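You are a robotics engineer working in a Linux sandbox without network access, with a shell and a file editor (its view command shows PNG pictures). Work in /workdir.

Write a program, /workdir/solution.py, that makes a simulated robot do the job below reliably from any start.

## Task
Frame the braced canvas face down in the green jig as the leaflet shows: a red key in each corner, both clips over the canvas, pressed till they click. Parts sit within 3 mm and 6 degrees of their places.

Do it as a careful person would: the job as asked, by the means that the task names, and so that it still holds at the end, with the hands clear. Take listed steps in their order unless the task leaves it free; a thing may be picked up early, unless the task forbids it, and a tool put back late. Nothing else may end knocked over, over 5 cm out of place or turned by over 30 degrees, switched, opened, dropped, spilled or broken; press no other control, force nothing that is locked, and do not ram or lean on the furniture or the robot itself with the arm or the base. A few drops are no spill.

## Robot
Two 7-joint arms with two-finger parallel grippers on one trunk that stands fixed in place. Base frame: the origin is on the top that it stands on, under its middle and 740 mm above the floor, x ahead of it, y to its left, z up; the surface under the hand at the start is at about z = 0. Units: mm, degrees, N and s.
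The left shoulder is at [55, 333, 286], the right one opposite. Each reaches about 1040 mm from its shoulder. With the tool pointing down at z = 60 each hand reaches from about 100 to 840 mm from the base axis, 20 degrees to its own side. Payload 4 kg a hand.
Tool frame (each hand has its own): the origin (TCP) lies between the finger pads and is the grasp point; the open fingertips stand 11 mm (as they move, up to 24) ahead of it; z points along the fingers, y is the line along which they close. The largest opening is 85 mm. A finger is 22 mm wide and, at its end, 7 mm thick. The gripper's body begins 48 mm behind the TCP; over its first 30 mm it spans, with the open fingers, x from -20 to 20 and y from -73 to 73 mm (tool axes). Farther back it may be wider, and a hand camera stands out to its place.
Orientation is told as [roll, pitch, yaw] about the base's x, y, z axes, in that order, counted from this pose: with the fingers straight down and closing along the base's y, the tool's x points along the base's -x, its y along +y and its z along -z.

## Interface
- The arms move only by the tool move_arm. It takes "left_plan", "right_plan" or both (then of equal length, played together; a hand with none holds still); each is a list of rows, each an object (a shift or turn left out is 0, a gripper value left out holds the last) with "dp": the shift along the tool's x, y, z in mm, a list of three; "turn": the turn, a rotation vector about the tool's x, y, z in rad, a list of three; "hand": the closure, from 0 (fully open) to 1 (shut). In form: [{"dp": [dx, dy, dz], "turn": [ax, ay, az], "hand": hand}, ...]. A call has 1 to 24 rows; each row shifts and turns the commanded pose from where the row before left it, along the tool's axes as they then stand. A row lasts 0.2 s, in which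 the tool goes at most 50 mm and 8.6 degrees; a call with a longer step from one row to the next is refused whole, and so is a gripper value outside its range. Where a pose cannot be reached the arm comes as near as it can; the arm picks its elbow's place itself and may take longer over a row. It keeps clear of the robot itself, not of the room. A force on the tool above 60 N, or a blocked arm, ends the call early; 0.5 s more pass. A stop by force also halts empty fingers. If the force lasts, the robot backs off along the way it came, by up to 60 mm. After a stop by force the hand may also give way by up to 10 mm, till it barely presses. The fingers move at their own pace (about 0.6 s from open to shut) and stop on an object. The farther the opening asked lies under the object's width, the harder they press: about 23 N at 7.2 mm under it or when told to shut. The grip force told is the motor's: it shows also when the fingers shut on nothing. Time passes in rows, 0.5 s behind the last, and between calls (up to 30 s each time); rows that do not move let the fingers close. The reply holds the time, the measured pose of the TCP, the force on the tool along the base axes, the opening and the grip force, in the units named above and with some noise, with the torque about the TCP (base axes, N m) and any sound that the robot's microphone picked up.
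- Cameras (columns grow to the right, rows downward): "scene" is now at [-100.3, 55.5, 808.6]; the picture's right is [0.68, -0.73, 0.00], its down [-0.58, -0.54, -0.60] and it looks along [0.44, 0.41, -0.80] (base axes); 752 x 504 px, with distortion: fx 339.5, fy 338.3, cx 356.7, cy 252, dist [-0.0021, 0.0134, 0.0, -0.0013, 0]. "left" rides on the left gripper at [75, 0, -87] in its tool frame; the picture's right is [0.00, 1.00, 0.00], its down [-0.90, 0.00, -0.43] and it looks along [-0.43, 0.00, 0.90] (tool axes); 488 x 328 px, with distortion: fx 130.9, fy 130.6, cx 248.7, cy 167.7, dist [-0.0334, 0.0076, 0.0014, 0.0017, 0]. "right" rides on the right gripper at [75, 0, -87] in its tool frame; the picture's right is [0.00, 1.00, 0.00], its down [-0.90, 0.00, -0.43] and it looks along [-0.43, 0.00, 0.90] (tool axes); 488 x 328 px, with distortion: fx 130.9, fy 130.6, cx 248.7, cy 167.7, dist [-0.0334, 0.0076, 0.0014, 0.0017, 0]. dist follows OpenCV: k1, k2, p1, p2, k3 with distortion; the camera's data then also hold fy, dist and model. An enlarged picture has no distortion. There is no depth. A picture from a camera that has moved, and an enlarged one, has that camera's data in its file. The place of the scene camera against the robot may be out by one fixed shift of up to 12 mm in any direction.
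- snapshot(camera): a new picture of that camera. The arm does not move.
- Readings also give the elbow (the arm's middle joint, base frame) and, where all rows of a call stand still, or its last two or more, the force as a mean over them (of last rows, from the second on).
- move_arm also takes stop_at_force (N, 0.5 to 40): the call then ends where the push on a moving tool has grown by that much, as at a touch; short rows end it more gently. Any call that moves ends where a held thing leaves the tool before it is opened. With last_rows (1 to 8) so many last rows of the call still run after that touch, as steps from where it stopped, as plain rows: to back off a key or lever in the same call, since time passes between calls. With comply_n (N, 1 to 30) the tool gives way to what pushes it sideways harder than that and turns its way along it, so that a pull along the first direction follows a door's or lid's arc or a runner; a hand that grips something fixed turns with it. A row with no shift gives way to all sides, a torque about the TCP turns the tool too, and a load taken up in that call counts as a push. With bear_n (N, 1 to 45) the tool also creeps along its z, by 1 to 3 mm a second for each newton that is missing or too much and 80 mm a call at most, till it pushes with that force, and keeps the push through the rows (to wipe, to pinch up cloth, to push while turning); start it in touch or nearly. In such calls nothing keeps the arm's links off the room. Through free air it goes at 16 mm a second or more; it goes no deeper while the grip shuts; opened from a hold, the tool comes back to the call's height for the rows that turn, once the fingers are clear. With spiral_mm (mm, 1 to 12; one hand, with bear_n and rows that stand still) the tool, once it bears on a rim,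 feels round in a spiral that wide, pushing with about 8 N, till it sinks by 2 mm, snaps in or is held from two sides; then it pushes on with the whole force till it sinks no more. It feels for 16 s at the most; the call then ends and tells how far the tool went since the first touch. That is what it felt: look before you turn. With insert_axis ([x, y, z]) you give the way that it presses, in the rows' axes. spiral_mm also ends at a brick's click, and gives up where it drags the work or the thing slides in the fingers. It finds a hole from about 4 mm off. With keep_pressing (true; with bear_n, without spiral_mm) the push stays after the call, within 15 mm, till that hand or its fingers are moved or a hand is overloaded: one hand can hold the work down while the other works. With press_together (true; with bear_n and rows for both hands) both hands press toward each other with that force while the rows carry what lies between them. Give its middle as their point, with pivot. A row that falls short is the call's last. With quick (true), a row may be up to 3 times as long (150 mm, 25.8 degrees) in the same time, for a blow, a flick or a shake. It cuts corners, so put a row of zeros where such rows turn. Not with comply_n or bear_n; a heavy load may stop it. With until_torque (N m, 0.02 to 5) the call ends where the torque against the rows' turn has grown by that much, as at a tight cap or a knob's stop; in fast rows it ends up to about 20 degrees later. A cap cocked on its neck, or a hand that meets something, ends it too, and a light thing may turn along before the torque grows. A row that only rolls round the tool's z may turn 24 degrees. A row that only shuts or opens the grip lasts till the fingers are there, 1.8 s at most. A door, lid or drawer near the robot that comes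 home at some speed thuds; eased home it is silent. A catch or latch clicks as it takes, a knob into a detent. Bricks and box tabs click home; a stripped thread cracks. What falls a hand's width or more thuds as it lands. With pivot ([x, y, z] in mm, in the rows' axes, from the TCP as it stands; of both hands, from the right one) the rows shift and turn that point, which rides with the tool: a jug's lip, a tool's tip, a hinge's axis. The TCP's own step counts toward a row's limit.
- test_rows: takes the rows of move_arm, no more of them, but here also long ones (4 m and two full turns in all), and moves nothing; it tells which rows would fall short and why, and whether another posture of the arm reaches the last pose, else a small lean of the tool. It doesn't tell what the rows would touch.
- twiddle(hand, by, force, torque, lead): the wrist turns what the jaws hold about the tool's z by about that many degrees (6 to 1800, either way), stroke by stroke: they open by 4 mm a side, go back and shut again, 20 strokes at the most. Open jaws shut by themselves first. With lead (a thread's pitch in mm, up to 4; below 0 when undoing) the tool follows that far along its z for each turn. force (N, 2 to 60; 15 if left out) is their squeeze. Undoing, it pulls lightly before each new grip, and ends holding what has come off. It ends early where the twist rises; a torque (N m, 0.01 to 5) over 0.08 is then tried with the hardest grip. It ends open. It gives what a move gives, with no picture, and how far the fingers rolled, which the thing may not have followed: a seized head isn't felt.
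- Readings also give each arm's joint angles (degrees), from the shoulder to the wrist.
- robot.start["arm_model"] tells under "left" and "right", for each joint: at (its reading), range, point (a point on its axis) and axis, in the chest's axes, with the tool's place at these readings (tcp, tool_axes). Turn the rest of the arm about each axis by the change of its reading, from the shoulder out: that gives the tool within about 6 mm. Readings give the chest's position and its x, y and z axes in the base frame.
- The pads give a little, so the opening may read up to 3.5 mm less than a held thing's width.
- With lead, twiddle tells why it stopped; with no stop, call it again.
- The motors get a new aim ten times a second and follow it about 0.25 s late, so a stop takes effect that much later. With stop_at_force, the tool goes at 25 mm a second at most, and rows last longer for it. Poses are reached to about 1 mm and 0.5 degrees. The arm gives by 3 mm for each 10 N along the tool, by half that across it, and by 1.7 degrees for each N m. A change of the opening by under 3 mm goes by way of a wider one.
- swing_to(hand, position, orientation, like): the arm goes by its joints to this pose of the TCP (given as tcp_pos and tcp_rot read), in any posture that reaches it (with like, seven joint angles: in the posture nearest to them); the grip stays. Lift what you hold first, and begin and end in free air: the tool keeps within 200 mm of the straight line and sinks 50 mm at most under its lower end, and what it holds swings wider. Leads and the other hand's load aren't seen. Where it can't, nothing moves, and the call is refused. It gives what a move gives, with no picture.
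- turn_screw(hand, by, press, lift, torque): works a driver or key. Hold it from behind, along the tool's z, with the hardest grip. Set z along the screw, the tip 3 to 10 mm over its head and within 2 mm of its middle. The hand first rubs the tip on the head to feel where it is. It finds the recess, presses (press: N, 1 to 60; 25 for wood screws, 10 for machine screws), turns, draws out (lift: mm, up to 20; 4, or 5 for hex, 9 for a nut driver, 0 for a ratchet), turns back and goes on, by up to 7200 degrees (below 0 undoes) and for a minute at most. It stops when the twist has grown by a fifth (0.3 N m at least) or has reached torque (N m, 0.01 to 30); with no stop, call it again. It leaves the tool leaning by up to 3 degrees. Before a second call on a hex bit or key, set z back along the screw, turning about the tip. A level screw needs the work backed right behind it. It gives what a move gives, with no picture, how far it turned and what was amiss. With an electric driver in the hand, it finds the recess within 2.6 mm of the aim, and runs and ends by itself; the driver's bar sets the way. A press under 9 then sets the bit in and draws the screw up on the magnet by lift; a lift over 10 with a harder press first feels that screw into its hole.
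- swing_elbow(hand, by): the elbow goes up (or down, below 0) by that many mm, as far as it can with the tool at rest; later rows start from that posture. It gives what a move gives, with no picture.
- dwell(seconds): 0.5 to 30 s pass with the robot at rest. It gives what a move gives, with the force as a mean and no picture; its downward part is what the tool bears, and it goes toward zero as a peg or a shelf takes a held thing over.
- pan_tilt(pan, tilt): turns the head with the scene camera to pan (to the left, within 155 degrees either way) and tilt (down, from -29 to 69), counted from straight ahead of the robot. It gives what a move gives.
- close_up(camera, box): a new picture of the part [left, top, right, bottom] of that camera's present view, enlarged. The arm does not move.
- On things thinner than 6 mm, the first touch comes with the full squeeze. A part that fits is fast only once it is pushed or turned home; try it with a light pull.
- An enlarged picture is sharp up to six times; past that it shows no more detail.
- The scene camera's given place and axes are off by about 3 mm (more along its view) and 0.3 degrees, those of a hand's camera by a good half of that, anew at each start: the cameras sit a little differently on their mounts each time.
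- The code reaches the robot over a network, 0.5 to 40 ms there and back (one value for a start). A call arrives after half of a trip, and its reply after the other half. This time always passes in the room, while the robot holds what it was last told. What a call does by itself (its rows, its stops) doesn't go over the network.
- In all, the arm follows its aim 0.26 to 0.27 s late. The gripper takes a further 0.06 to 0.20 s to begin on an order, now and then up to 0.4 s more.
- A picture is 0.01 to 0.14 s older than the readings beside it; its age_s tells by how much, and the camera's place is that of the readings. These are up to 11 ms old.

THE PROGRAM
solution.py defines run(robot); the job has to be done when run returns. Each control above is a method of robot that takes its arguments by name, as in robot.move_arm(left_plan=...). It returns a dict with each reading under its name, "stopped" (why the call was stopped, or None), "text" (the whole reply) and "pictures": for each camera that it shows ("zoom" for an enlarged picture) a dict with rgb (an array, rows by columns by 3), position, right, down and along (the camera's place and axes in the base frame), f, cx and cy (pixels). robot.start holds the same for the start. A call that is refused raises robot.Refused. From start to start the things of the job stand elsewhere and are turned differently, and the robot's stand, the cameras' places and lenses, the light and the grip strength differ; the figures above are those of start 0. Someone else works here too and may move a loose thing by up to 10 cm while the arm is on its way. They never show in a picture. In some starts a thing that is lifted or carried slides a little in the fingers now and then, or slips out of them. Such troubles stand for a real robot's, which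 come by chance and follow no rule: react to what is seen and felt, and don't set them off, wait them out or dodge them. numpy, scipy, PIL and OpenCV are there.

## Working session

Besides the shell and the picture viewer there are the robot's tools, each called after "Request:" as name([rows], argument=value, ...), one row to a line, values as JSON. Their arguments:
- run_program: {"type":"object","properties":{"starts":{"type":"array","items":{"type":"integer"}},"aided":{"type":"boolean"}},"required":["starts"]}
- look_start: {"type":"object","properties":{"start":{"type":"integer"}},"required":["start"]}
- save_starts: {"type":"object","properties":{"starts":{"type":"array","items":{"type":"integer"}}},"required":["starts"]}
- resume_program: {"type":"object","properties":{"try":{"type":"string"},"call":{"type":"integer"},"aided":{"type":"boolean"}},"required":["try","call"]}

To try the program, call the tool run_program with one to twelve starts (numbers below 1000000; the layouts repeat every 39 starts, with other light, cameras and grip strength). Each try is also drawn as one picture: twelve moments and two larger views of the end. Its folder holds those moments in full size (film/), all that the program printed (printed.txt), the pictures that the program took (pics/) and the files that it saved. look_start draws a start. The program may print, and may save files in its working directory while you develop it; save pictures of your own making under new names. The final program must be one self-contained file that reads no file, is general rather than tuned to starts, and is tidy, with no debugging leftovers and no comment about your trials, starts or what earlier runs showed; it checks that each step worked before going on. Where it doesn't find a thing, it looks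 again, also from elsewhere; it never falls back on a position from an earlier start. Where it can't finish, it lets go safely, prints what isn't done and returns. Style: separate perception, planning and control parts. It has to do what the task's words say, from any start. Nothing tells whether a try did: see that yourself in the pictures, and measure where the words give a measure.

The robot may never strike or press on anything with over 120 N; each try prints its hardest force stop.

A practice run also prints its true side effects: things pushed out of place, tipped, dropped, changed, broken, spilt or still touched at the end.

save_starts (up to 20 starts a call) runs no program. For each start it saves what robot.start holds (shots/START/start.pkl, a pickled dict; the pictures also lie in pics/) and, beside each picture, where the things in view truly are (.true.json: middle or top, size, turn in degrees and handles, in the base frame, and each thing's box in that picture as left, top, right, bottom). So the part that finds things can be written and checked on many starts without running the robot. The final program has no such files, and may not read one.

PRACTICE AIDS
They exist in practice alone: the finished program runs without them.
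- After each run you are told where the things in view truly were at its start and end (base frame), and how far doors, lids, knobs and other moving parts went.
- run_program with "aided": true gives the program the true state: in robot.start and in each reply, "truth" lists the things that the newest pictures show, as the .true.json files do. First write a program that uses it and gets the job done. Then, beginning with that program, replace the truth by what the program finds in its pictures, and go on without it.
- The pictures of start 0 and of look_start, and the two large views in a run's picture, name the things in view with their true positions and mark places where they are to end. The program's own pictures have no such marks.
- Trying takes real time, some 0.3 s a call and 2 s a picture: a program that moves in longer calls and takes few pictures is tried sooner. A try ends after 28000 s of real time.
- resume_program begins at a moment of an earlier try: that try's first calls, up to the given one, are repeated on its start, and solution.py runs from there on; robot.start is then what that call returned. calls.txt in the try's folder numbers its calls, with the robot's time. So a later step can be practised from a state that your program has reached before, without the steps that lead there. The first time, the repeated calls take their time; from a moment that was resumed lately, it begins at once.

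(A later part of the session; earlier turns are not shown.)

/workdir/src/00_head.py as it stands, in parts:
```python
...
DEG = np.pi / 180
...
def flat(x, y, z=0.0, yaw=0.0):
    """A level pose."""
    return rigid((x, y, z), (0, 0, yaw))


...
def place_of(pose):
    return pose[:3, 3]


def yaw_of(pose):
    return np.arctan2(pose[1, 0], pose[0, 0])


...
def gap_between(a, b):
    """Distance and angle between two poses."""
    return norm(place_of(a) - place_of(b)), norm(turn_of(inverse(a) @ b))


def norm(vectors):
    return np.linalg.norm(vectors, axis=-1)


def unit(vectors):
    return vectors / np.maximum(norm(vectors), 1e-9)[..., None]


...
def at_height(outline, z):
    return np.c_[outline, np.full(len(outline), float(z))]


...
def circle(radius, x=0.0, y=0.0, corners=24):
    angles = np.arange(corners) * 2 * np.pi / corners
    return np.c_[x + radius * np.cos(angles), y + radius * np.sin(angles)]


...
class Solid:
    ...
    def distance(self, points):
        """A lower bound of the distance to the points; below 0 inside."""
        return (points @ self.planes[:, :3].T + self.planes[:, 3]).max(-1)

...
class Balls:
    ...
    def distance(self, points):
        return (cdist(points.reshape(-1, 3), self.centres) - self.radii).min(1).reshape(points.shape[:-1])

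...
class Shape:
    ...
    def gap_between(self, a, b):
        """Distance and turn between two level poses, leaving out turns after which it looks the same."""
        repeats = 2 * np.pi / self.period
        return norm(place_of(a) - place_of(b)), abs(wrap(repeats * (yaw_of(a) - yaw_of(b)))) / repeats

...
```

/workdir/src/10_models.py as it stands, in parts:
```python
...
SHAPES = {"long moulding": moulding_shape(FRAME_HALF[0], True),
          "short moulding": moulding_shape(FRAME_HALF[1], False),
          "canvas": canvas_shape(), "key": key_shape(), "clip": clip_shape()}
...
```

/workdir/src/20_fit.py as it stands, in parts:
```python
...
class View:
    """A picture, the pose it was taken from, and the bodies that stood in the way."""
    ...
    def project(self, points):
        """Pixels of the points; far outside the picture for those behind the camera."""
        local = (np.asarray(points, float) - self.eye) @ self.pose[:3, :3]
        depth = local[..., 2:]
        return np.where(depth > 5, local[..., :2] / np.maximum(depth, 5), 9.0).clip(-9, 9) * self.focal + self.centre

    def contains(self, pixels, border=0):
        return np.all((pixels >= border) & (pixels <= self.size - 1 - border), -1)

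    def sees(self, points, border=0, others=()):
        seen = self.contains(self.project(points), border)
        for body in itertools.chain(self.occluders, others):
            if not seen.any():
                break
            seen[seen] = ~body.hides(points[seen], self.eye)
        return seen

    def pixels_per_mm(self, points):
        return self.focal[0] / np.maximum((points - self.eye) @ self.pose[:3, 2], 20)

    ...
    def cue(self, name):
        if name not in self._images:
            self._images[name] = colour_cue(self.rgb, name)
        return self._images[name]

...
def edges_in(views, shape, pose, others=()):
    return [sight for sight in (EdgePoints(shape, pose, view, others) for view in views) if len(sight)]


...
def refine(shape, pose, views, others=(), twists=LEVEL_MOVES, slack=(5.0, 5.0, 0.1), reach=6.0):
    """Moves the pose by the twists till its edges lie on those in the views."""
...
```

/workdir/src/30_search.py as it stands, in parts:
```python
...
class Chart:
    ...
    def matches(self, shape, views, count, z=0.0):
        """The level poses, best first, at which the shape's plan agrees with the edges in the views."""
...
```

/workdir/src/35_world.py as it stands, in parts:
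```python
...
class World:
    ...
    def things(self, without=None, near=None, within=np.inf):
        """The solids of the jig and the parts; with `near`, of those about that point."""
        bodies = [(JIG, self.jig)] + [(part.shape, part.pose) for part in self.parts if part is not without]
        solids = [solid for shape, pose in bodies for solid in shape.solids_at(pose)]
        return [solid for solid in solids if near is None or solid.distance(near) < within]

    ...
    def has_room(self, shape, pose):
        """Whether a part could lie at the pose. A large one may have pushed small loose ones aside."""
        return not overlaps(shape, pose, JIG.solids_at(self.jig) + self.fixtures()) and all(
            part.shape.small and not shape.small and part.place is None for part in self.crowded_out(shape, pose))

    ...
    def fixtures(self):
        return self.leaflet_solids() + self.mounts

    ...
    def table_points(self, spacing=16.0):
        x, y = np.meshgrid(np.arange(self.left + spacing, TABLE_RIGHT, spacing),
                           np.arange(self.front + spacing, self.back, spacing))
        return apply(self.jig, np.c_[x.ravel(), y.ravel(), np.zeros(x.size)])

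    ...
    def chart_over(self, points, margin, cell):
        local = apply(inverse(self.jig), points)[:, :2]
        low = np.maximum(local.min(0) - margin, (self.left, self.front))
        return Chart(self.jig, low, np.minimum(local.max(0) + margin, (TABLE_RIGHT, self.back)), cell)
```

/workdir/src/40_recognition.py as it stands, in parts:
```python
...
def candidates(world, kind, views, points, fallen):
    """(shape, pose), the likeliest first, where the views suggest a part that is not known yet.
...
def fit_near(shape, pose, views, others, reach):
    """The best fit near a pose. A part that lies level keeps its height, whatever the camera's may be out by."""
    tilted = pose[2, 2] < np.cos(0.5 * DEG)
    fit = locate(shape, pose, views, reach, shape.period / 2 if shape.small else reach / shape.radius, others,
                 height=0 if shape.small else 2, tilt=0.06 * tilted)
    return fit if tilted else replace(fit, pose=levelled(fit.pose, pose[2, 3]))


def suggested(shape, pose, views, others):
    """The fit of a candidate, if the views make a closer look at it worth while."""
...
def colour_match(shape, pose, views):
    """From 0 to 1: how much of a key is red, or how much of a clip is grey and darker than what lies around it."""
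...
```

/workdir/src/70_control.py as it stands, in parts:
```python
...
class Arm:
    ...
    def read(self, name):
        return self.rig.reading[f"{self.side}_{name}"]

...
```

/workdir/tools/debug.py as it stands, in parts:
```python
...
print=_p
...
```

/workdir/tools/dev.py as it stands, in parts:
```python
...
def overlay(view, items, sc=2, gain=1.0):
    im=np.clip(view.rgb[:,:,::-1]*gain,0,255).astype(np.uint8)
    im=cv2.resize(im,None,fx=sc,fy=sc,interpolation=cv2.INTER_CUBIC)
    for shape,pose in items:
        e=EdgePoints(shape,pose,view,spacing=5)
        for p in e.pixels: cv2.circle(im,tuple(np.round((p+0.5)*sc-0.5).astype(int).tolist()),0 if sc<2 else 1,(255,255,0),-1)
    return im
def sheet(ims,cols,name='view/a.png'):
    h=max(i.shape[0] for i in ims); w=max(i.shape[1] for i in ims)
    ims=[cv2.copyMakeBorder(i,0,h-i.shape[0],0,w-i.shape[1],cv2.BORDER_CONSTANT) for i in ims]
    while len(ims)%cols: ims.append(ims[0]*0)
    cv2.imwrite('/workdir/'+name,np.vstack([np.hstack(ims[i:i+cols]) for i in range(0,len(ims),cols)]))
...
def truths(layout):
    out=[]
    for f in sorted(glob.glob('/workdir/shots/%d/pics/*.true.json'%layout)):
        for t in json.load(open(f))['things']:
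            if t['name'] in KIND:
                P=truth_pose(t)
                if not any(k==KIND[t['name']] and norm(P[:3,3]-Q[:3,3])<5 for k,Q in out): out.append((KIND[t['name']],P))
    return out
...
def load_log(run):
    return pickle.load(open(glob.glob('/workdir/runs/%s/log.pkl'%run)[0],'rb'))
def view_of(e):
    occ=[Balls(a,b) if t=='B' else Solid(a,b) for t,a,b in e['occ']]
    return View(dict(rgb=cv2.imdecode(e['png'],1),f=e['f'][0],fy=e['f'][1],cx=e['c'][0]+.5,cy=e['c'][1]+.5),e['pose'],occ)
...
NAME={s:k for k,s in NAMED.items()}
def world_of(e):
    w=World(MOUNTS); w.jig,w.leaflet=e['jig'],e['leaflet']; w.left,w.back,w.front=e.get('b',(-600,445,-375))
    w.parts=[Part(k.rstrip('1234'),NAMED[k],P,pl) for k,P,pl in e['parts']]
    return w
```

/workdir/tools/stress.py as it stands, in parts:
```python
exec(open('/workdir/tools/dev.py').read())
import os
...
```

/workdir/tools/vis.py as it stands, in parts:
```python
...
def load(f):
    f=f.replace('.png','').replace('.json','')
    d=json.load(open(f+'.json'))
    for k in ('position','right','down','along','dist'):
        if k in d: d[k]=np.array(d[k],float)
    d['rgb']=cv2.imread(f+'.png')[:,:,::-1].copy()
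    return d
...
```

```bash
cd /workdir && cut -c1-200 runs/031_start195/trace.txt; echo; grep -v "from \[array" runs/029_start167/trace.txt | cut -c1-170 | grep -v "frame (\|inhand\|key seen\|press \|lower left\|grip "
```

```text
[   0|  2] room (300.3 396.2 0.0|-89.8) leaf (520.1 362.0 0.0|-87.4) -596 448 -376 dz 1.9
[  17|  5] free (0, 0, 0) 40 100 every row is in reach
[  17|  5] LIM (0, 0, 0) 40 60 row 16 the arm would meet the robot's body axis 49.7 stand -4.2
[  17|  5] LIM (0, 0, 0) 40 20 row 23 the arm would meet the robot's body axis 36.6 stand -17.3
[  20|  6] free (0, 0, 0) 0 100 every row is in reach
[  20|  6] LIM (0, 0, 0) 0 60 row 16 the arm would meet the robot's body axis 49.7 stand -4.2
[  20|  6] LIM (0, 0, 0) 0 20 row 23 the arm would meet the robot's body axis 36.6 stand -17.3
[  22|  7] LIM (0, 0, 0) -40 100 row 1 joint 4 at its end (1 is at the shoulder) axis 78.8 stand 22.1
[  22|  7] LIM (0, 0, 0) -40 60 row 1 joint 4 at its end (1 is at the shoulder) axis 78.8 stand 24.9
[  22|  7] LIM (0, 0, 0) -40 20 row 1 joint 4 at its end (1 is at the shoulder) axis 78.8 stand 24.9
[  22|  7] no posture -70
[  27|  8] LIM (60, 330, 0) -80 100 row 16 the arm would meet the robot's body axis 49.7 stand 132.4
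[  27|  8] LIM (60, 330, 0) -80 60 row 16 the arm would meet the robot's body axis 49.7 stand 113.7
[  27|  8] free (60, 330, 0) -80 20 every row is in reach
[  31|  9] LIM (60, 330, 0) -50 100 row 14 the arm would meet the robot's body axis 53.5 stand 163.7
[  31|  9] LIM (60, 330, 0) -50 60 row 15 the arm would meet the robot's body axis 51.6 stand 156.1
[  31|  9] LIM (60, 330, 0) -50 20 row 24 the arm would meet the robot's body axis 34.8 stand 159.8
[  33| 10] LIM (60, 330, 0) -20 100 row 13 the arm would meet the robot's body axis 55.4 stand 222.7
[  33| 10] LIM (60, 330, 0) -20 60 row 13 the arm would meet the robot's body axis 55.4 stand 216.4
[  33| 10] LIM (60, 330, 0) -20 20 row 23 the arm would meet the robot's body axis 36.6 stand 210.8
[  33| 10] no posture 10

[   0|  2] room (291.0 -104.8 0.0|-90.1) leaf (483.1 7.7 0.0|-94.8) -600 456 -372 dz 2.0
[   2|  8]   rec long moulding OK (319.9 221.9 0.3|-12.5) d (-0.0 -0.0 0.3|0.0) 0.79:0.70  [3, 4, 5, 6]
[   2| 10]   rec long moulding OK (320.0 222.1 -0.1|-12.5) d (0.0 0.3 -0.1|-0.0) 0.91:0.78 0.77  [7, 8]
[   2| 10]   rec long moulding OK (298.0 103.4 -0.3|172.6) d (0.0 0.0 -0.3|-0.0) 0.79:0.63 0.65  [3, 4, 5, 6]
[   2| 10]   rec short moulding OK (261.5 -346.0 -0.3|-180.0) d (-0.0 -0.0 -0.3|0.0) 0.88:0.72  [3, 4, 5, 6]
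[   2| 10]   rec short moulding OK (263.3 -277.8 -0.0|179.4) d (0.0 -0.0 -0.0|0.0) 0.87:0.71  [3, 4, 5, 6]
[   2| 10]   rec canvas OK (320.6 -514.4 -0.4|-6.7) d (-0.0 0.0 -0.4|-0.0) 0.86:0.82 0.79 0.78  [3, 4, 5, 6]
[   2| 11]   rec key OK (92.4 123.0 0.0|-65.2) d (-0.1 -0.6 0.0|6.4) 0.80:0.80  [9]
[   2| 12]   rec key OK (210.6 372.1 0.0|-56.7) d (0.0 -0.3 0.0|-0.8) 0.82:0.82  [10]
[   2| 13]   rec key OK (349.2 324.5 0.0|-49.3) d (-0.0 -0.1 0.0|2.4) 0.82:0.82  [11]
[   2| 14]   rec clip OK (165.4 346.6 0.0|134.4) d (-0.4 -0.3 0.0|-1.5) 0.61:0.61  [12]
[   2| 15]   rec clip NO (62.9 -27.7 0.0|-95.2) d (0.4 0.3 0.0|1.7) 0.33:0.33  [13]
[   2| 16]   rec clip NO (683.5 -443.5 0.0|-41.5) d (-0.5 -1.2 0.0|69.9) 0.27:0.27  [14]
[   2| 17]   rec clip NO (82.7 -27.5 0.0|98.9) d (-0.4 -0.1 0.0|-1.3) 0.39:0.39  [15]
[  28| 22]   rec clip OK (245.1 425.4 0.0|-70.6) d (-0.4 -0.0 0.0|-0.1) 0.57:0.57  [18]
[  54| 38] mount (-0.8 -0.5 -6.3|-0.1 0.1 0.1) score 0.83 jig (295.4 -99.8 0.0|-90.1) 22..30
[  64| 40] see [ 157.4 -496.4    0. ] 120 right 31
[  72| 45] see [124.2 430.8   0. ] 75 left 34
[  79| 49] see [-43.5 -11.1   0. ] 6 left 36
[  79| 50] see [688.8 196.8   0. ] 45 None 37
[  79| 50] see [ 697.1 -154.6    0. ] 77 None 37
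[  79| 50]   route 3 1.1s
[  91| 53] see [ 31.6 383.5   0. ] 1 left 37
[  91| 55] see [712.8  38.7   0. ] 30 None 39
[  91| 55] FOUND False 10 cpu 22
[  91| 55] PLAN long moulding left (302.6 108.4 0.0|172.6) -> 1 (376.9 -99.9 12.0|89.9) lean 0 gc 0.0 open 52 cost 1.3 1.2s
[ 100| 61]   rec long moulding OK (301.5 109.0 -0.2|172.6) d (1.1 -0.4 -0.2|0.0) 0.90:0.71 0.73  [39, 40, 41]
[ 121| 76]   rec long moulding OK (378.0 -99.9 12.1|89.9) d (0.0 -1.1 0.1|0.1) 0.94:0.84  [44, 45, 46]
[ 121| 76] FITTED long moulding 1 (0.0 -1.1 0.0|0.1) 46
[ 121| 76] PLAN long moulding left (324.6 227.1 0.0|-12.6) -> 0 (213.9 -99.6 12.0|-90.1) lean 0 gc 0.0 open 52 cost 0.8 0.6s
[ 126| 81]   rec long moulding OK (323.7 227.5 -0.2|-12.6) d (-1.0 0.2 -0.2|-0.0) 0.93:0.79 0.74  [47, 48, 49]
[ 146| 96]   rec long moulding OK (212.7 -98.9 12.1|-90.0) d (-0.6 -1.1 0.1|0.1) 0.91:0.75  [52, 53, 54]
[ 146| 96] FITTED long moulding 0 (-0.6 -1.1 0.0|0.1) 54
[ 146| 96] PLAN short moulding left (265.6 -341.0 0.0|180.0) -> 0 (295.6 7.1 12.0|179.9) lean 0 gc 0.0 open 52 cost 1.6 0.9s
[ 153|100]   rec short moulding OK (267.6 -273.3 -0.6|179.4) d (-0.1 0.5 -0.6|0.1) 0.93:0.78  [55, 56]
[ 153|103]   rec short moulding OK (265.5 -341.9 -0.5|179.9) d (0.1 0.9 -0.5|-0.1) 0.87:0.72 0.77  [57, 58, 59]
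[ 178|120]   rec short moulding OK (295.9 7.3 11.8|179.8) d (-0.3 -0.1 -0.2|-0.0) 0.87:0.79 0.70  [62, 63, 64]
[ 178|120] FITTED short moulding 0 (-0.3 -0.1 0.0|-0.0) 64
[ 178|120] PLAN short moulding left (267.6 -273.3 0.0|179.4) -> 1 (295.1 -206.7 12.0|-0.1) lean 0 gc 2.8 open 52 cost 4.4 1.9s
[ 185|125]   rec short moulding OK (267.3 -273.4 -0.5|179.2) d (0.2 0.1 -0.5|-0.2) 0.87:0.71 0.75  [65, 66, 67]
[ 192|129] Setback: the fingers closed to 0 mm at a short moulding
[ 193|130] PLAN short moulding left (267.3 -273.4 0.0|179.2) -> 1 (295.1 -206.7 12.0|-0.1) lean 0 gc 2.8 open 52 cost 4.3 1.6s
[ 196|134]   rec short moulding NO (272.9 -266.6 0.0|-180.0) d (-5.5 -6.9 0.0|0.8) 0.40:0.01 0.01 alt 0.29 0.20 0.40 0.30 0.03 0.27 [68, 69, 70]
[ 196|134] Setback: a short moulding is not where it was seen
[ 196|138]   rec short moulding OK (295.5 -352.6 0.3|175.9) d (0.3 -3.9 0.3|-0.0) 0.88:0.73  [71, 72, 73, 74]
[ 196|138] FOUND True 10 cpu 11
[ 196|138] PLAN short moulding left (295.5 -352.6 0.0|175.9) -> 1 (295.1 -206.7 12.0|-0.1) lean -12 gc 0.7 open 52 cost 2.8 0.7s
[ 214|142]   rec short moulding OK (295.7 -353.2 -0.7|175.8) d (-0.2 0.6 -0.7|-0.1) 0.86:0.76 0.76  [75, 76, 77]
[ 245|161]   rec short moulding OK (295.6 -207.7 11.2|0.0) d (0.5 -1.1 -0.8|0.2) 0.90:0.75 0.62  [80, 81, 82]
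[ 245|161] FITTED short moulding 1 (0.5 -1.1 0.0|0.2) 82
[ 245|161] PLAN key left (354.0 329.5 0.0|-49.3) -> 1 (377.8 7.0 18.5|-45.1) lean 0 gc 0.0 open 40 cost 0.8 2.4s
[ 253|164]   rec key OK (352.2 329.9 0.0|-49.2) d (-1.5 -1.1 0.0|0.2) 0.83:0.83  [83]
[ 276|181] FITTED key 1 (-0.3 0.4 0.0|0.0) 86
[ 276|181] PLAN key right (96.9 128.2 0.0|-65.3) -> 2 (213.4 8.1 18.5|-135.1) lean 0 gc 0.0 open 40 cost 1.8 0.8s
[ 303|194] mount (-0.4 -0.3 -1.6|-0.2 -0.1 -0.1) score 0.86 jig (295.1 -99.6 0.0|-90.1) 88..95
[ 303|194] PLAN key right (96.9 128.2 0.0|-65.3) -> 2 (213.4 8.1 18.5|-135.1) lean 0 gc 0.0 open 40 cost 0.8 0.9s
[ 309|197]   rec key OK (95.9 127.8 0.0|-67.1) d (-0.0 -1.1 0.0|-1.9) 0.83:0.83  [96]
[ 332|215] FITTED key 2 (0.0 -0.8 0.0|0.0) 99
[ 332|215] PLAN key right (215.4 377.2 0.0|-56.8) -> 0 (377.1 -207.2 18.5|-135.0) lean 12 gc 3.2 open 30 cost 4.6 0.7s
[ 338|218]   rec clip OK (168.8 351.9 0.0|135.1) d (1.0 0.9 0.0|0.7) 0.63:0.63 alt 0.35 0.36 0.48 [100]
[ 338|219]   rec key OK (214.2 377.1 0.0|-57.5) d (-0.6 -1.0 0.0|-0.7) 0.76:0.76  [101]
[ 371|238] see [ 377.3 -207.7   33.5] 1 right 105
[ 371|239] FITTED key 0 (0.1 1.1 0.0|0.1) 105
[ 388|258] see [125.5 430.4   0. ] 82 left 121
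[ 399|263] see [ 190.1 -609.8    0. ] 136 right 123
[ 414|269] see [-13.6 -24.8   0. ] 14 left 125
[ 414|270] see [694.2 199.1   0. ] 43 None 126
[ 414|270] see [ 706.2 -119.2    0. ] 73 None 126
[ 414|270] see [717.9  59.3   0. ] 22 None 126
[ 429|274] see [ 726.2 -243.1    0. ] 5 right 126
[ 429|275] FOUND False 10 cpu 9
[ 454|293] see [ 150.3 -498.7    0. ] 122 right 139
[ 464|298] see [125.2 431.1   0. ] 81 left 142
[ 472|302] see [-39.1  -8.4   0. ] 6 left 144
[ 472|303] see [694.9 200.5   0. ] 44 None 145
[ 472|303] see [709.9 -37.2   0. ] 60 None 145
[ 472|303]   route 3 0.8s
[ 485|306] see [-60.6 -59.    0. ] 1 left 145
[ 498|311] see [ 675.2 -188.6    0. ] 1 right 146
[ 498|312] see [727.   92.9   0. ] 5 None 147
[ 498|312] FOUND False 10 cpu 18
[ 504|314] see [ 213.4 -206.9   33.5] 1 right 147
[ 507|316] see [ 213.4 -206.9   33.5] 1 right 148
[ 517|322] see [243.6  20.4   0. ] 213 right 151
[ 517|328]   rec key NO (218.0 12.8 34.0|40.3) d (4.8 1.4 0.0|-0.3) 0.33:0.33 alt 0.25 0.33 [156]
[ 517|329]   rec key NO (371.4 12.0 34.0|-47.3) d (-6.5 -1.7 0.0|1.8) 0.29:0.29 alt 0.24 0.21 [157]
[ 526|330] see [ 133.4 -198.9    0. ] 200 right 158
[ 536|336] see [340.7 370.8   0. ] 209 right 163
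[ 544|342] see [  89.8 -512.2    0. ] 195 right 167
[ 549|345] see [ 382.2 -700.7    0. ] 134 right 169
[ 549|349]   route 3 0.5s
[ 563|352] see [289.5 273.6   0. ] 12 right 173
[ 563|354]   route 4 9.2s
[ 586|358] see [ -31.7 -389.6    0. ] 59 right 175
[ 586|359]   route 5 8.8s
[ 612|364] see [-20.1 362.8   0. ] 19 right 176
[ 612|365]   route 4 1.6s
[ 628|369] see [-60.4  -3.    0. ] 4 right 177
[ 628|370] see [ 703.5 -137.9    0. ] 77 None 178
[ 628|370] see [719.6  89.    0. ] 42 None 178
[ 628|370]   route 3 2.1s
[ 647|373] see [ 730.2 -283.2    0. ] 11 right 178
[ 663|376] see [ 688.4 -720.2    0. ] 49 right 180
[ 663|377] see [740.6 483.3   0. ] 1 None 181
[ 663|377] FOUND False 10 cpu 65
[ 663|377] Giving up: a key is nowhere to be seen
[ 672|378] Not fitted: 1 x key, 1 x canvas, 2 x clip
[ 672|378] END real 1097 cpu 159 pics 181 fitted 7
```

```bash
cd /workdir && cat > /tmp/a.py <<'EOF'
exec(open('/workdir/tools/dev.py').read())
L=load_log('029_start167')['log']
P=np.array([440,-10,8.]); ims=[]
for i,e in enumerate(L):
    v=view_of(e); px=v.project(P)
    if v.contains(px,5) and v.sees(P[None])[0] and (i<40 or i>105):
        s=v.pixels_per_mm(P); r=int(45*s)
        im=cv2.getRectSubPix(v.rgb[:,:,::-1].copy(),(2*r,2*r),tuple(map(float,px)))
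        im=cv2.resize(im,(200,200),interpolation=cv2.INTER_CUBIC); cv2.putText(im,'%d %s %.1f'%(i,e['cam'],s),(2,14),0,0.5,(0,255,255)); ims.append(im)
print(len(ims)); sheet(ims[:24],6)
EOF
timeout 300 python3 /tmp/a.py
```

```text
24
```

View /workdir/view/a.png

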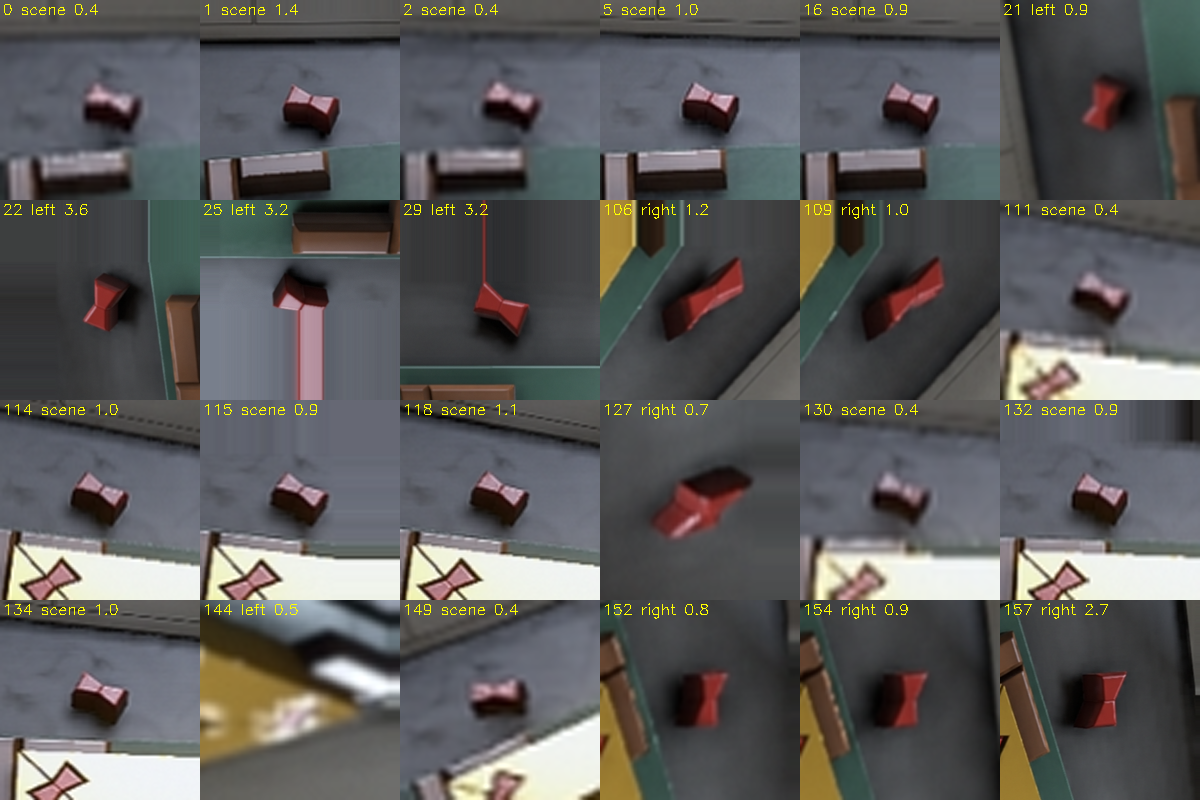

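```bash
cd /workdir && cat > /tmp/a.py <<'EOF'
exec(open('/workdir/tools/dev.py').read())
L=load_log('029_start167')['log']
e=L[6]; w=world_of(e); views=[view_of(L[i]) for i in (3,4,5,6)]
pts=w.table_points()
P=flat(436,-15,0,-115*DEG); K=SHAPES['key']
print('room',w.has_room(K,P),[b.distance(place_of(P)[None]) for b in w.fixtures()])
ch=w.chart_over(pts,K.radius+20,1.5)
for sc,p in ch.matches(K,views,12): print('%.2f'%sc,p[:2,3],'%.2f'%colour_match(K,p,views),w.has_room(K,p))
for sh,p in candidates(w,'key',views,pts,False)[:8]:
    f=suggested(sh,p,views,w.things(near=place_of(p),within=60)); print(p[:3,3],f and f.score)
EOF
timeout 300 python3 /tmp/a.py
```

```text
room True [array([39.52]), array([382.37]), array([460.3]), array([440.51])]
0.55 [ 93.29 123.45] 0.97 True
0.44 [212.09 373.81] 0.98 True
0.42 [351.53 327.15] 0.98 True
0.36 [ 374.87 -241.38] 0.00 False
0.33 [225.18  27.3 ] 0.00 False
0.33 [189.14  -7.16] 0.00 False
0.32 [ 224.87 -241.2 ] 0.00 False
0.32 [ 190.41 -205.16] 0.00 False
0.30 [198.18  27.33] 0.00 False
0.29 [433.64 -11.95] 0.97 True
0.28 [ 190.37 -233.66] 0.05 False
0.25 [190.66   7.84] 0.00 False
[ 93.29 123.45   0.  ] 0.49507749128651296
[212.09 373.81   0.  ] 0.7112122727705494
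[351.53 327.15   0.  ] 0.6269796340324423
[433.64 -11.95   0.  ] None
```

```bash
cd /workdir && cat >> /tmp/a.py <<'EOF'
sh,p=candidates(w,'key',views,pts,False)[3]
f=refine(sh,p,views,[],reach=4); print(f.score,len(f.found),f.pose[:3,3],yaw_of(f.pose)/DEG,yaw_of(p)/DEG,colour_match(sh,f.pose,views))
print([len(s) for s in edges_in(views,sh,p)],[len(s) for s in edges_in(views,sh,p,w.things(near=place_of(p),within=60))])
print([v.sees(place_of(p)[None]+[0,0,8]) for v in views])
g=fit_near(sh,p,views,[],8); print(g.score,g.pose[:3,3],yaw_of(g.pose)/DEG)
ims=[]
for v in views:
    px=v.project(place_of(p))
    if v.contains(px):
        for pose in (p,f.pose,g.pose):
            im=overlay(v,[(sh,pose)],6); x,y=(px*6).astype(int); ims.append(im[max(y-150,0):y+150,max(x-150,0):x+150])
        c=v.cue('red')[...,0]; c=cv2.resize(np.clip(c*200,0,255).astype(np.uint8),None,fx=6,fy=6); ims.append(cv2.cvtColor(c[max(y-150,0):y+150,max(x-150,0):x+150],cv2.COLOR_GRAY2BGR))
sheet(ims,4)
EOF
timeout 300 python3 /tmp/a.py | tail -4
```

```text
0.21950635355776 18 [435.55 -13.18   0.  ] 71.99202995710489 71.93267789840029 0.9696969696969697
[18] [18]
[array([False]), array([False]), array([ True]), array([False])]
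0.2645850646341555 [437.21 -13.44   0.  ] 71.18044344723235
```

View /workdir/view/a.png

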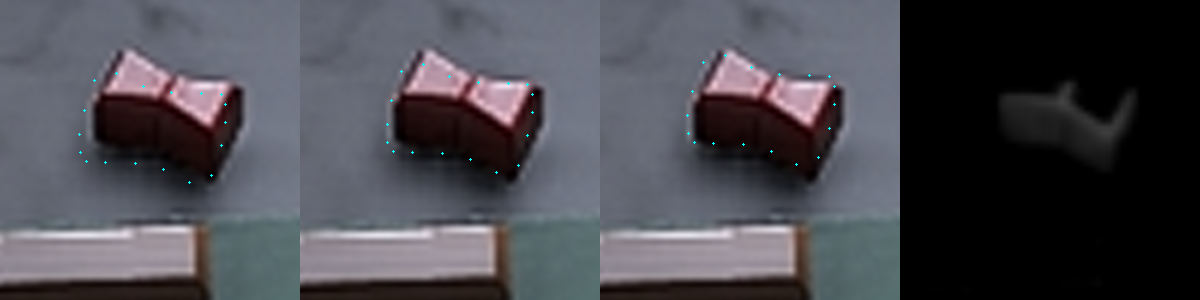

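```bash
cd /workdir && cat > /tmp/a.py <<'EOF'
exec(open('/workdir/tools/dev.py').read())
L=load_log('029_start167')['log']
e=L[155]; w=world_of(e); views=[view_of(L[i]) for i in range(151,156)]
pts=w.table_points(); K=SHAPES['key']
P=flat(440,-10,0,-115*DEG)
for v in views:
    near=pts[norm(pts-place_of(P))<25]
    print(v.sees(near,4),unit(v.eye-near)[:,2].round(2)[:2],v.eye)
print([(p.kind,p.place,p.pose[:2,3]) for p in w.parts if p.kind=='key'])
ch=w.chart_over(pts,K.radius+20,1.5)
for sc,p in ch.matches(K,views,12): print('%.2f'%sc,p[:2,3],'%.2f'%colour_match(K,p,views),w.has_room(K,p))
for sh,p in candidates(w,'key',views,pts,True)[:12]:
    f=suggested(sh,p,views,w.things(near=place_of(p),within=60)); print(NAME[sh],p[:3,3],f and f.score)
EOF
timeout 300 python3 /tmp/a.py
```

```text
[False False False False False False False False] [0.89 0.88] [282.55  89.69 311.25]
[ True  True  True  True  True  True  True  True] [0.89 0.88] [282.55  89.69 311.35]
[False False False False False False False False] [0.89 0.88] [282.65  89.69 311.45]
[ True  True  True  True  True  True  True  True] [0.89 0.88] [282.65  89.69 311.55]
[False  True False False  True False False  True] [0.89 0.88] [282.65  89.69 311.55]
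[('key', 1, array([377.18,   7.54])), ('key', 2, array([213.46,   7.9 ])), ('key', 0, array([ 377.32, -207.75]))]
0.52 [208.57   0.93] 0.98 False
0.50 [387.07  -0.96] 0.96 False
0.50 [ 386.56 -234.96] 0.62 False
0.48 [442.54 -11.58] 0.99 True
0.31 [192.13  29.47] 0.00 False
0.27 [ 409.04 -245.51] 0.00 False
0.26 [ 409.1  -214.01] 0.00 False
0.25 [220.63  29.4 ] 0.00 False
0.23 [ 349.12 -207.88] 0.00 False
0.23 [400.63  27.51] 0.00 False
0.22 [ 278.61 -209.22] 0.00 False
0.21 [ 320.61 -209.31] 0.00 False
key [442.54 -11.58   0.  ] 0.39402680748316316
key [216.61   9.79  34.  ] 0.40112794984035277
key [375.61   9.45  34.  ] 0.3597278634777531
key [ 375.16 -197.55   34.  ] None
key2 [218.11  12.79  34.  ] 0.3495634921337504
key2 [372.61  12.46  34.  ] None
key2 [439.55  -7.07   0.  ] None
```

```bash
cd /workdir && cat > /tmp/keyset.py <<'EOF'
exec(open('/workdir/tools/dev.py').read())
import os
data=[]
for d in sorted(glob.glob('runs/02[3-9]_start*')):
    if not os.path.exists(d+'/log.pkl'): continue
    L=pickle.load(open(d+'/log.pkl','rb'))['log']; start=int(d.split('start')[1])
    try: T=[P for k,P in truths(start%39) if k=='key']
    except Exception: continue
    for i,e in enumerate(L):
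        if e['jig'] is None or e['load']: continue
        v=None
        for P in T:
            known=[p for k,p,pl in e['parts'] if k=='key' and pl is None and norm(p[:2,3]-P[:2,3])<12]
            if not known and i>25: continue
            v=v or view_of(e); c=place_of(P)+[0,0,8]
            if v.sees(c+at_height(circle(16,corners=6),0),6).all() and v.pixels_per_mm(c)>0.85 and unit(v.eye-c)[2]>0.5:
                px=v.project(c); r=int(60*v.pixels_per_mm(c)); x0,y0=np.maximum(px.astype(int)-r,0)
                rgb=v.rgb[y0:int(px[1])+r,x0:int(px[0])+r].copy()
                data.append(dict(run=d[5:],i=i,cam=e['cam'],rgb=rgb,f=e['f'],c=e['c']-(x0,y0),pose=e['pose'],P=P,s=v.pixels_per_mm(c)))
print(len(data)); pickle.dump(data,open('/tmp/keyset.pkl','wb'))
EOF
timeout 550 python3 /tmp/keyset.py; ls runs | cut -c1-3 | uniq -c | tail -12
```

```text
1202
      4 019
      8 020
      4 021
      4 022
      8 023
      8 024
      8 025
      8 026
     12 027
      8 029
      1 030
      1 031
```

```bash
cd /workdir && cat > /tmp/keyeval.py <<'EOF'
exec(open('/workdir/tools/dev.py').read())
D=pickle.load(open('/tmp/keyset.pkl','rb'))[::2]; K=SHAPES['key']
old=colour_cue
def mk(fn):
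    def cue(rgb,name):
        image = cv2.GaussianBlur(rgb.astype(np.float32), (0, 0), 0.6); r,g,b=np.moveaxis(image,-1,0)
        grey=(r+g+b)/3; level=cv2.GaussianBlur(grey,(0,0),6)+12
        return np.stack(fn(r,g,b,grey,level),-1).astype(np.float32)
    return cue
V={'old':old,
 'lin':mk(lambda r,g,b,grey,level:[np.maximum(r-g-np.maximum(0.06*r,2*(g-b))-3,0)/level]),
 'sat':mk(lambda r,g,b,grey,level:[0.5*np.tanh(3*np.maximum(r-g-np.maximum(0.06*r,2*(g-b))-3,0)/level)]),
 'two':mk(lambda r,g,b,grey,level:[np.maximum(r-1.25*g-4,0)/level,0.4*np.tanh(5*np.maximum(r-g-np.maximum(0.06*r,2*(g-b))-3,0)/level)]),
}
R={}
for name in sys.argv[1:]:
    colour_cue=V[name]; res=[]
    for d in D:
        v=View(dict(rgb=d['rgb'],f=d['f'][0],fy=d['f'][1],cx=d['c'][0]+.5,cy=d['c'][1]+.5),d['pose'])
        f=fit_near(K,d['P'],[v],(),12)
        dist,ang=K.gap_between(f.pose,d['P']); res.append((f.score,dist,ang/DEG,colour_match(K,f.pose,[v]),d['s'],d['cam']=='scene'))
    res=np.array(res); R[name]=res; ok=res[:,3]>0.3
    for lab,m in (('head far',(res[:,5]>0)&(res[:,4]<1.6)),('head close',(res[:,5]>0)&(res[:,4]>=1.6)),('hand far',(res[:,5]==0)&(res[:,4]<2)),('hand close',(res[:,5]==0)&(res[:,4]>=2))):
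        r=res[m&ok]; print(name,lab,len(r),'score pct',np.percentile(r[:,0],[1,5,25,50]),'dist',np.percentile(r[:,1],[50,90]),'ang',np.percentile(r[:,2],[50,90,97]))
    pickle.dump(res,open('/tmp/key_%s.pkl'%name,'wb'))
EOF
(timeout 550 python3 /tmp/keyeval.py old lin > /tmp/k1.txt &  timeout 550 python3 /tmp/keyeval.py sat two > /tmp/k2.txt; wait); cat /tmp/k1.txt /tmp/k2.txt
```

```text
old head far 234 score pct [0.36 0.54 0.61 0.65] dist [4.16 7.38] ang [0.27 0.69 0.86]
old head close 163 score pct [0.57 0.69 0.76 0.8 ] dist [4.47 8.97] ang [0.29 1.25 1.51]
old hand far 106 score pct [0.33 0.52 0.64 0.67] dist [0.83 2.63] ang [0.22 0.53 1.18]
old hand close 65 score pct [0.6  0.72 0.78 0.83] dist [0.6  1.49] ang [0.38 1.   1.4 ]
lin head far 234 score pct [0.5  0.56 0.62 0.66] dist [4.22 7.41] ang [0.28 0.68 0.97]
lin head close 163 score pct [0.54 0.61 0.77 0.81] dist [4.55 9.  ] ang [0.46 1.49 1.8 ]
lin hand far 107 score pct [0.37 0.54 0.64 0.68] dist [0.85 2.7 ] ang [ 0.22  0.73 13.52]
lin hand close 66 score pct [0.4  0.64 0.76 0.82] dist [0.59 1.67] ang [0.47 1.16 2.35]
sat head far 234 score pct [0.52 0.55 0.6  0.63] dist [4.34 7.39] ang [0.34 0.85 1.24]
sat head close 163 score pct [0.55 0.58 0.66 0.7 ] dist [4.79 9.11] ang [0.77 3.52 4.57]
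sat hand far 107 score pct [0.36 0.54 0.59 0.63] dist [1.25 2.54] ang [0.23 0.7  1.23]
sat hand close 66 score pct [0.39 0.51 0.59 0.65] dist [0.77 1.58] ang [0.55 3.05 4.41]
two head far 234 score pct [0.55 0.59 0.64 0.67] dist [4.26 7.45] ang [0.31 0.92 1.25]
two head close 163 score pct [0.67 0.7  0.79 0.81] dist [4.54 9.05] ang [0.67 1.93 2.24]
two hand far 106 score pct [0.46 0.59 0.66 0.69] dist [0.81 2.37] ang [0.21 0.76 1.69]
two hand close 65 score pct [0.62 0.7  0.76 0.81] dist [0.56 1.45] ang [0.62 1.52 2.3 ]
```

```bash
cd /workdir && python3 - <<'EOF'
s=open('/tmp/keyeval.py').read()
s=s.replace("}\nR={}",""" 'two2':mk(lambda r,g,b,grey,level:[np.maximum(r-1.25*g-4,0)/level,0.25*np.tanh(5*np.maximum(r-g-np.maximum(0.06*r,2*(g-b))-3,0)/level)]),
 'two3':mk(lambda r,g,b,grey,level:[np.maximum(r-1.25*g-4,0)/level,np.clip((r-g-np.maximum(0.08*r,2*(g-b))-3)/level,0,0.25)]),
}\nR={}""")
open('/tmp/keyeval.py','w').write(s)
EOF
(timeout 550 python3 /tmp/keyeval.py two2 > /tmp/k1.txt &  timeout 550 python3 /tmp/keyeval.py two3 > /tmp/k2.txt; wait); cat /tmp/k1.txt /tmp/k2.txt
```

```text
two2 head far 234 score pct [0.53 0.57 0.63 0.67] dist [4.2  7.35] ang [0.3  0.82 1.04]
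two2 head close 163 score pct [0.65 0.69 0.78 0.82] dist [4.55 9.03] ang [0.38 1.42 1.77]
two2 hand far 106 score pct [0.4  0.57 0.66 0.68] dist [0.77 2.5 ] ang [0.22 0.65 1.41]
two2 hand close 65 score pct [0.61 0.72 0.78 0.83] dist [0.54 1.47] ang [0.47 1.   1.59]
two3 head far 234 score pct [0.51 0.57 0.63 0.67] dist [4.2 7.4] ang [0.28 0.84 1.06]
two3 head close 163 score pct [0.64 0.69 0.78 0.82] dist [4.57 9.02] ang [0.46 1.51 1.84]
two3 hand far 106 score pct [0.4  0.57 0.66 0.68] dist [0.75 2.52] ang [0.23 0.67 1.51]
two3 hand close 65 score pct [0.61 0.71 0.77 0.83] dist [0.59 1.46] ang [0.46 1.1  1.63]
```

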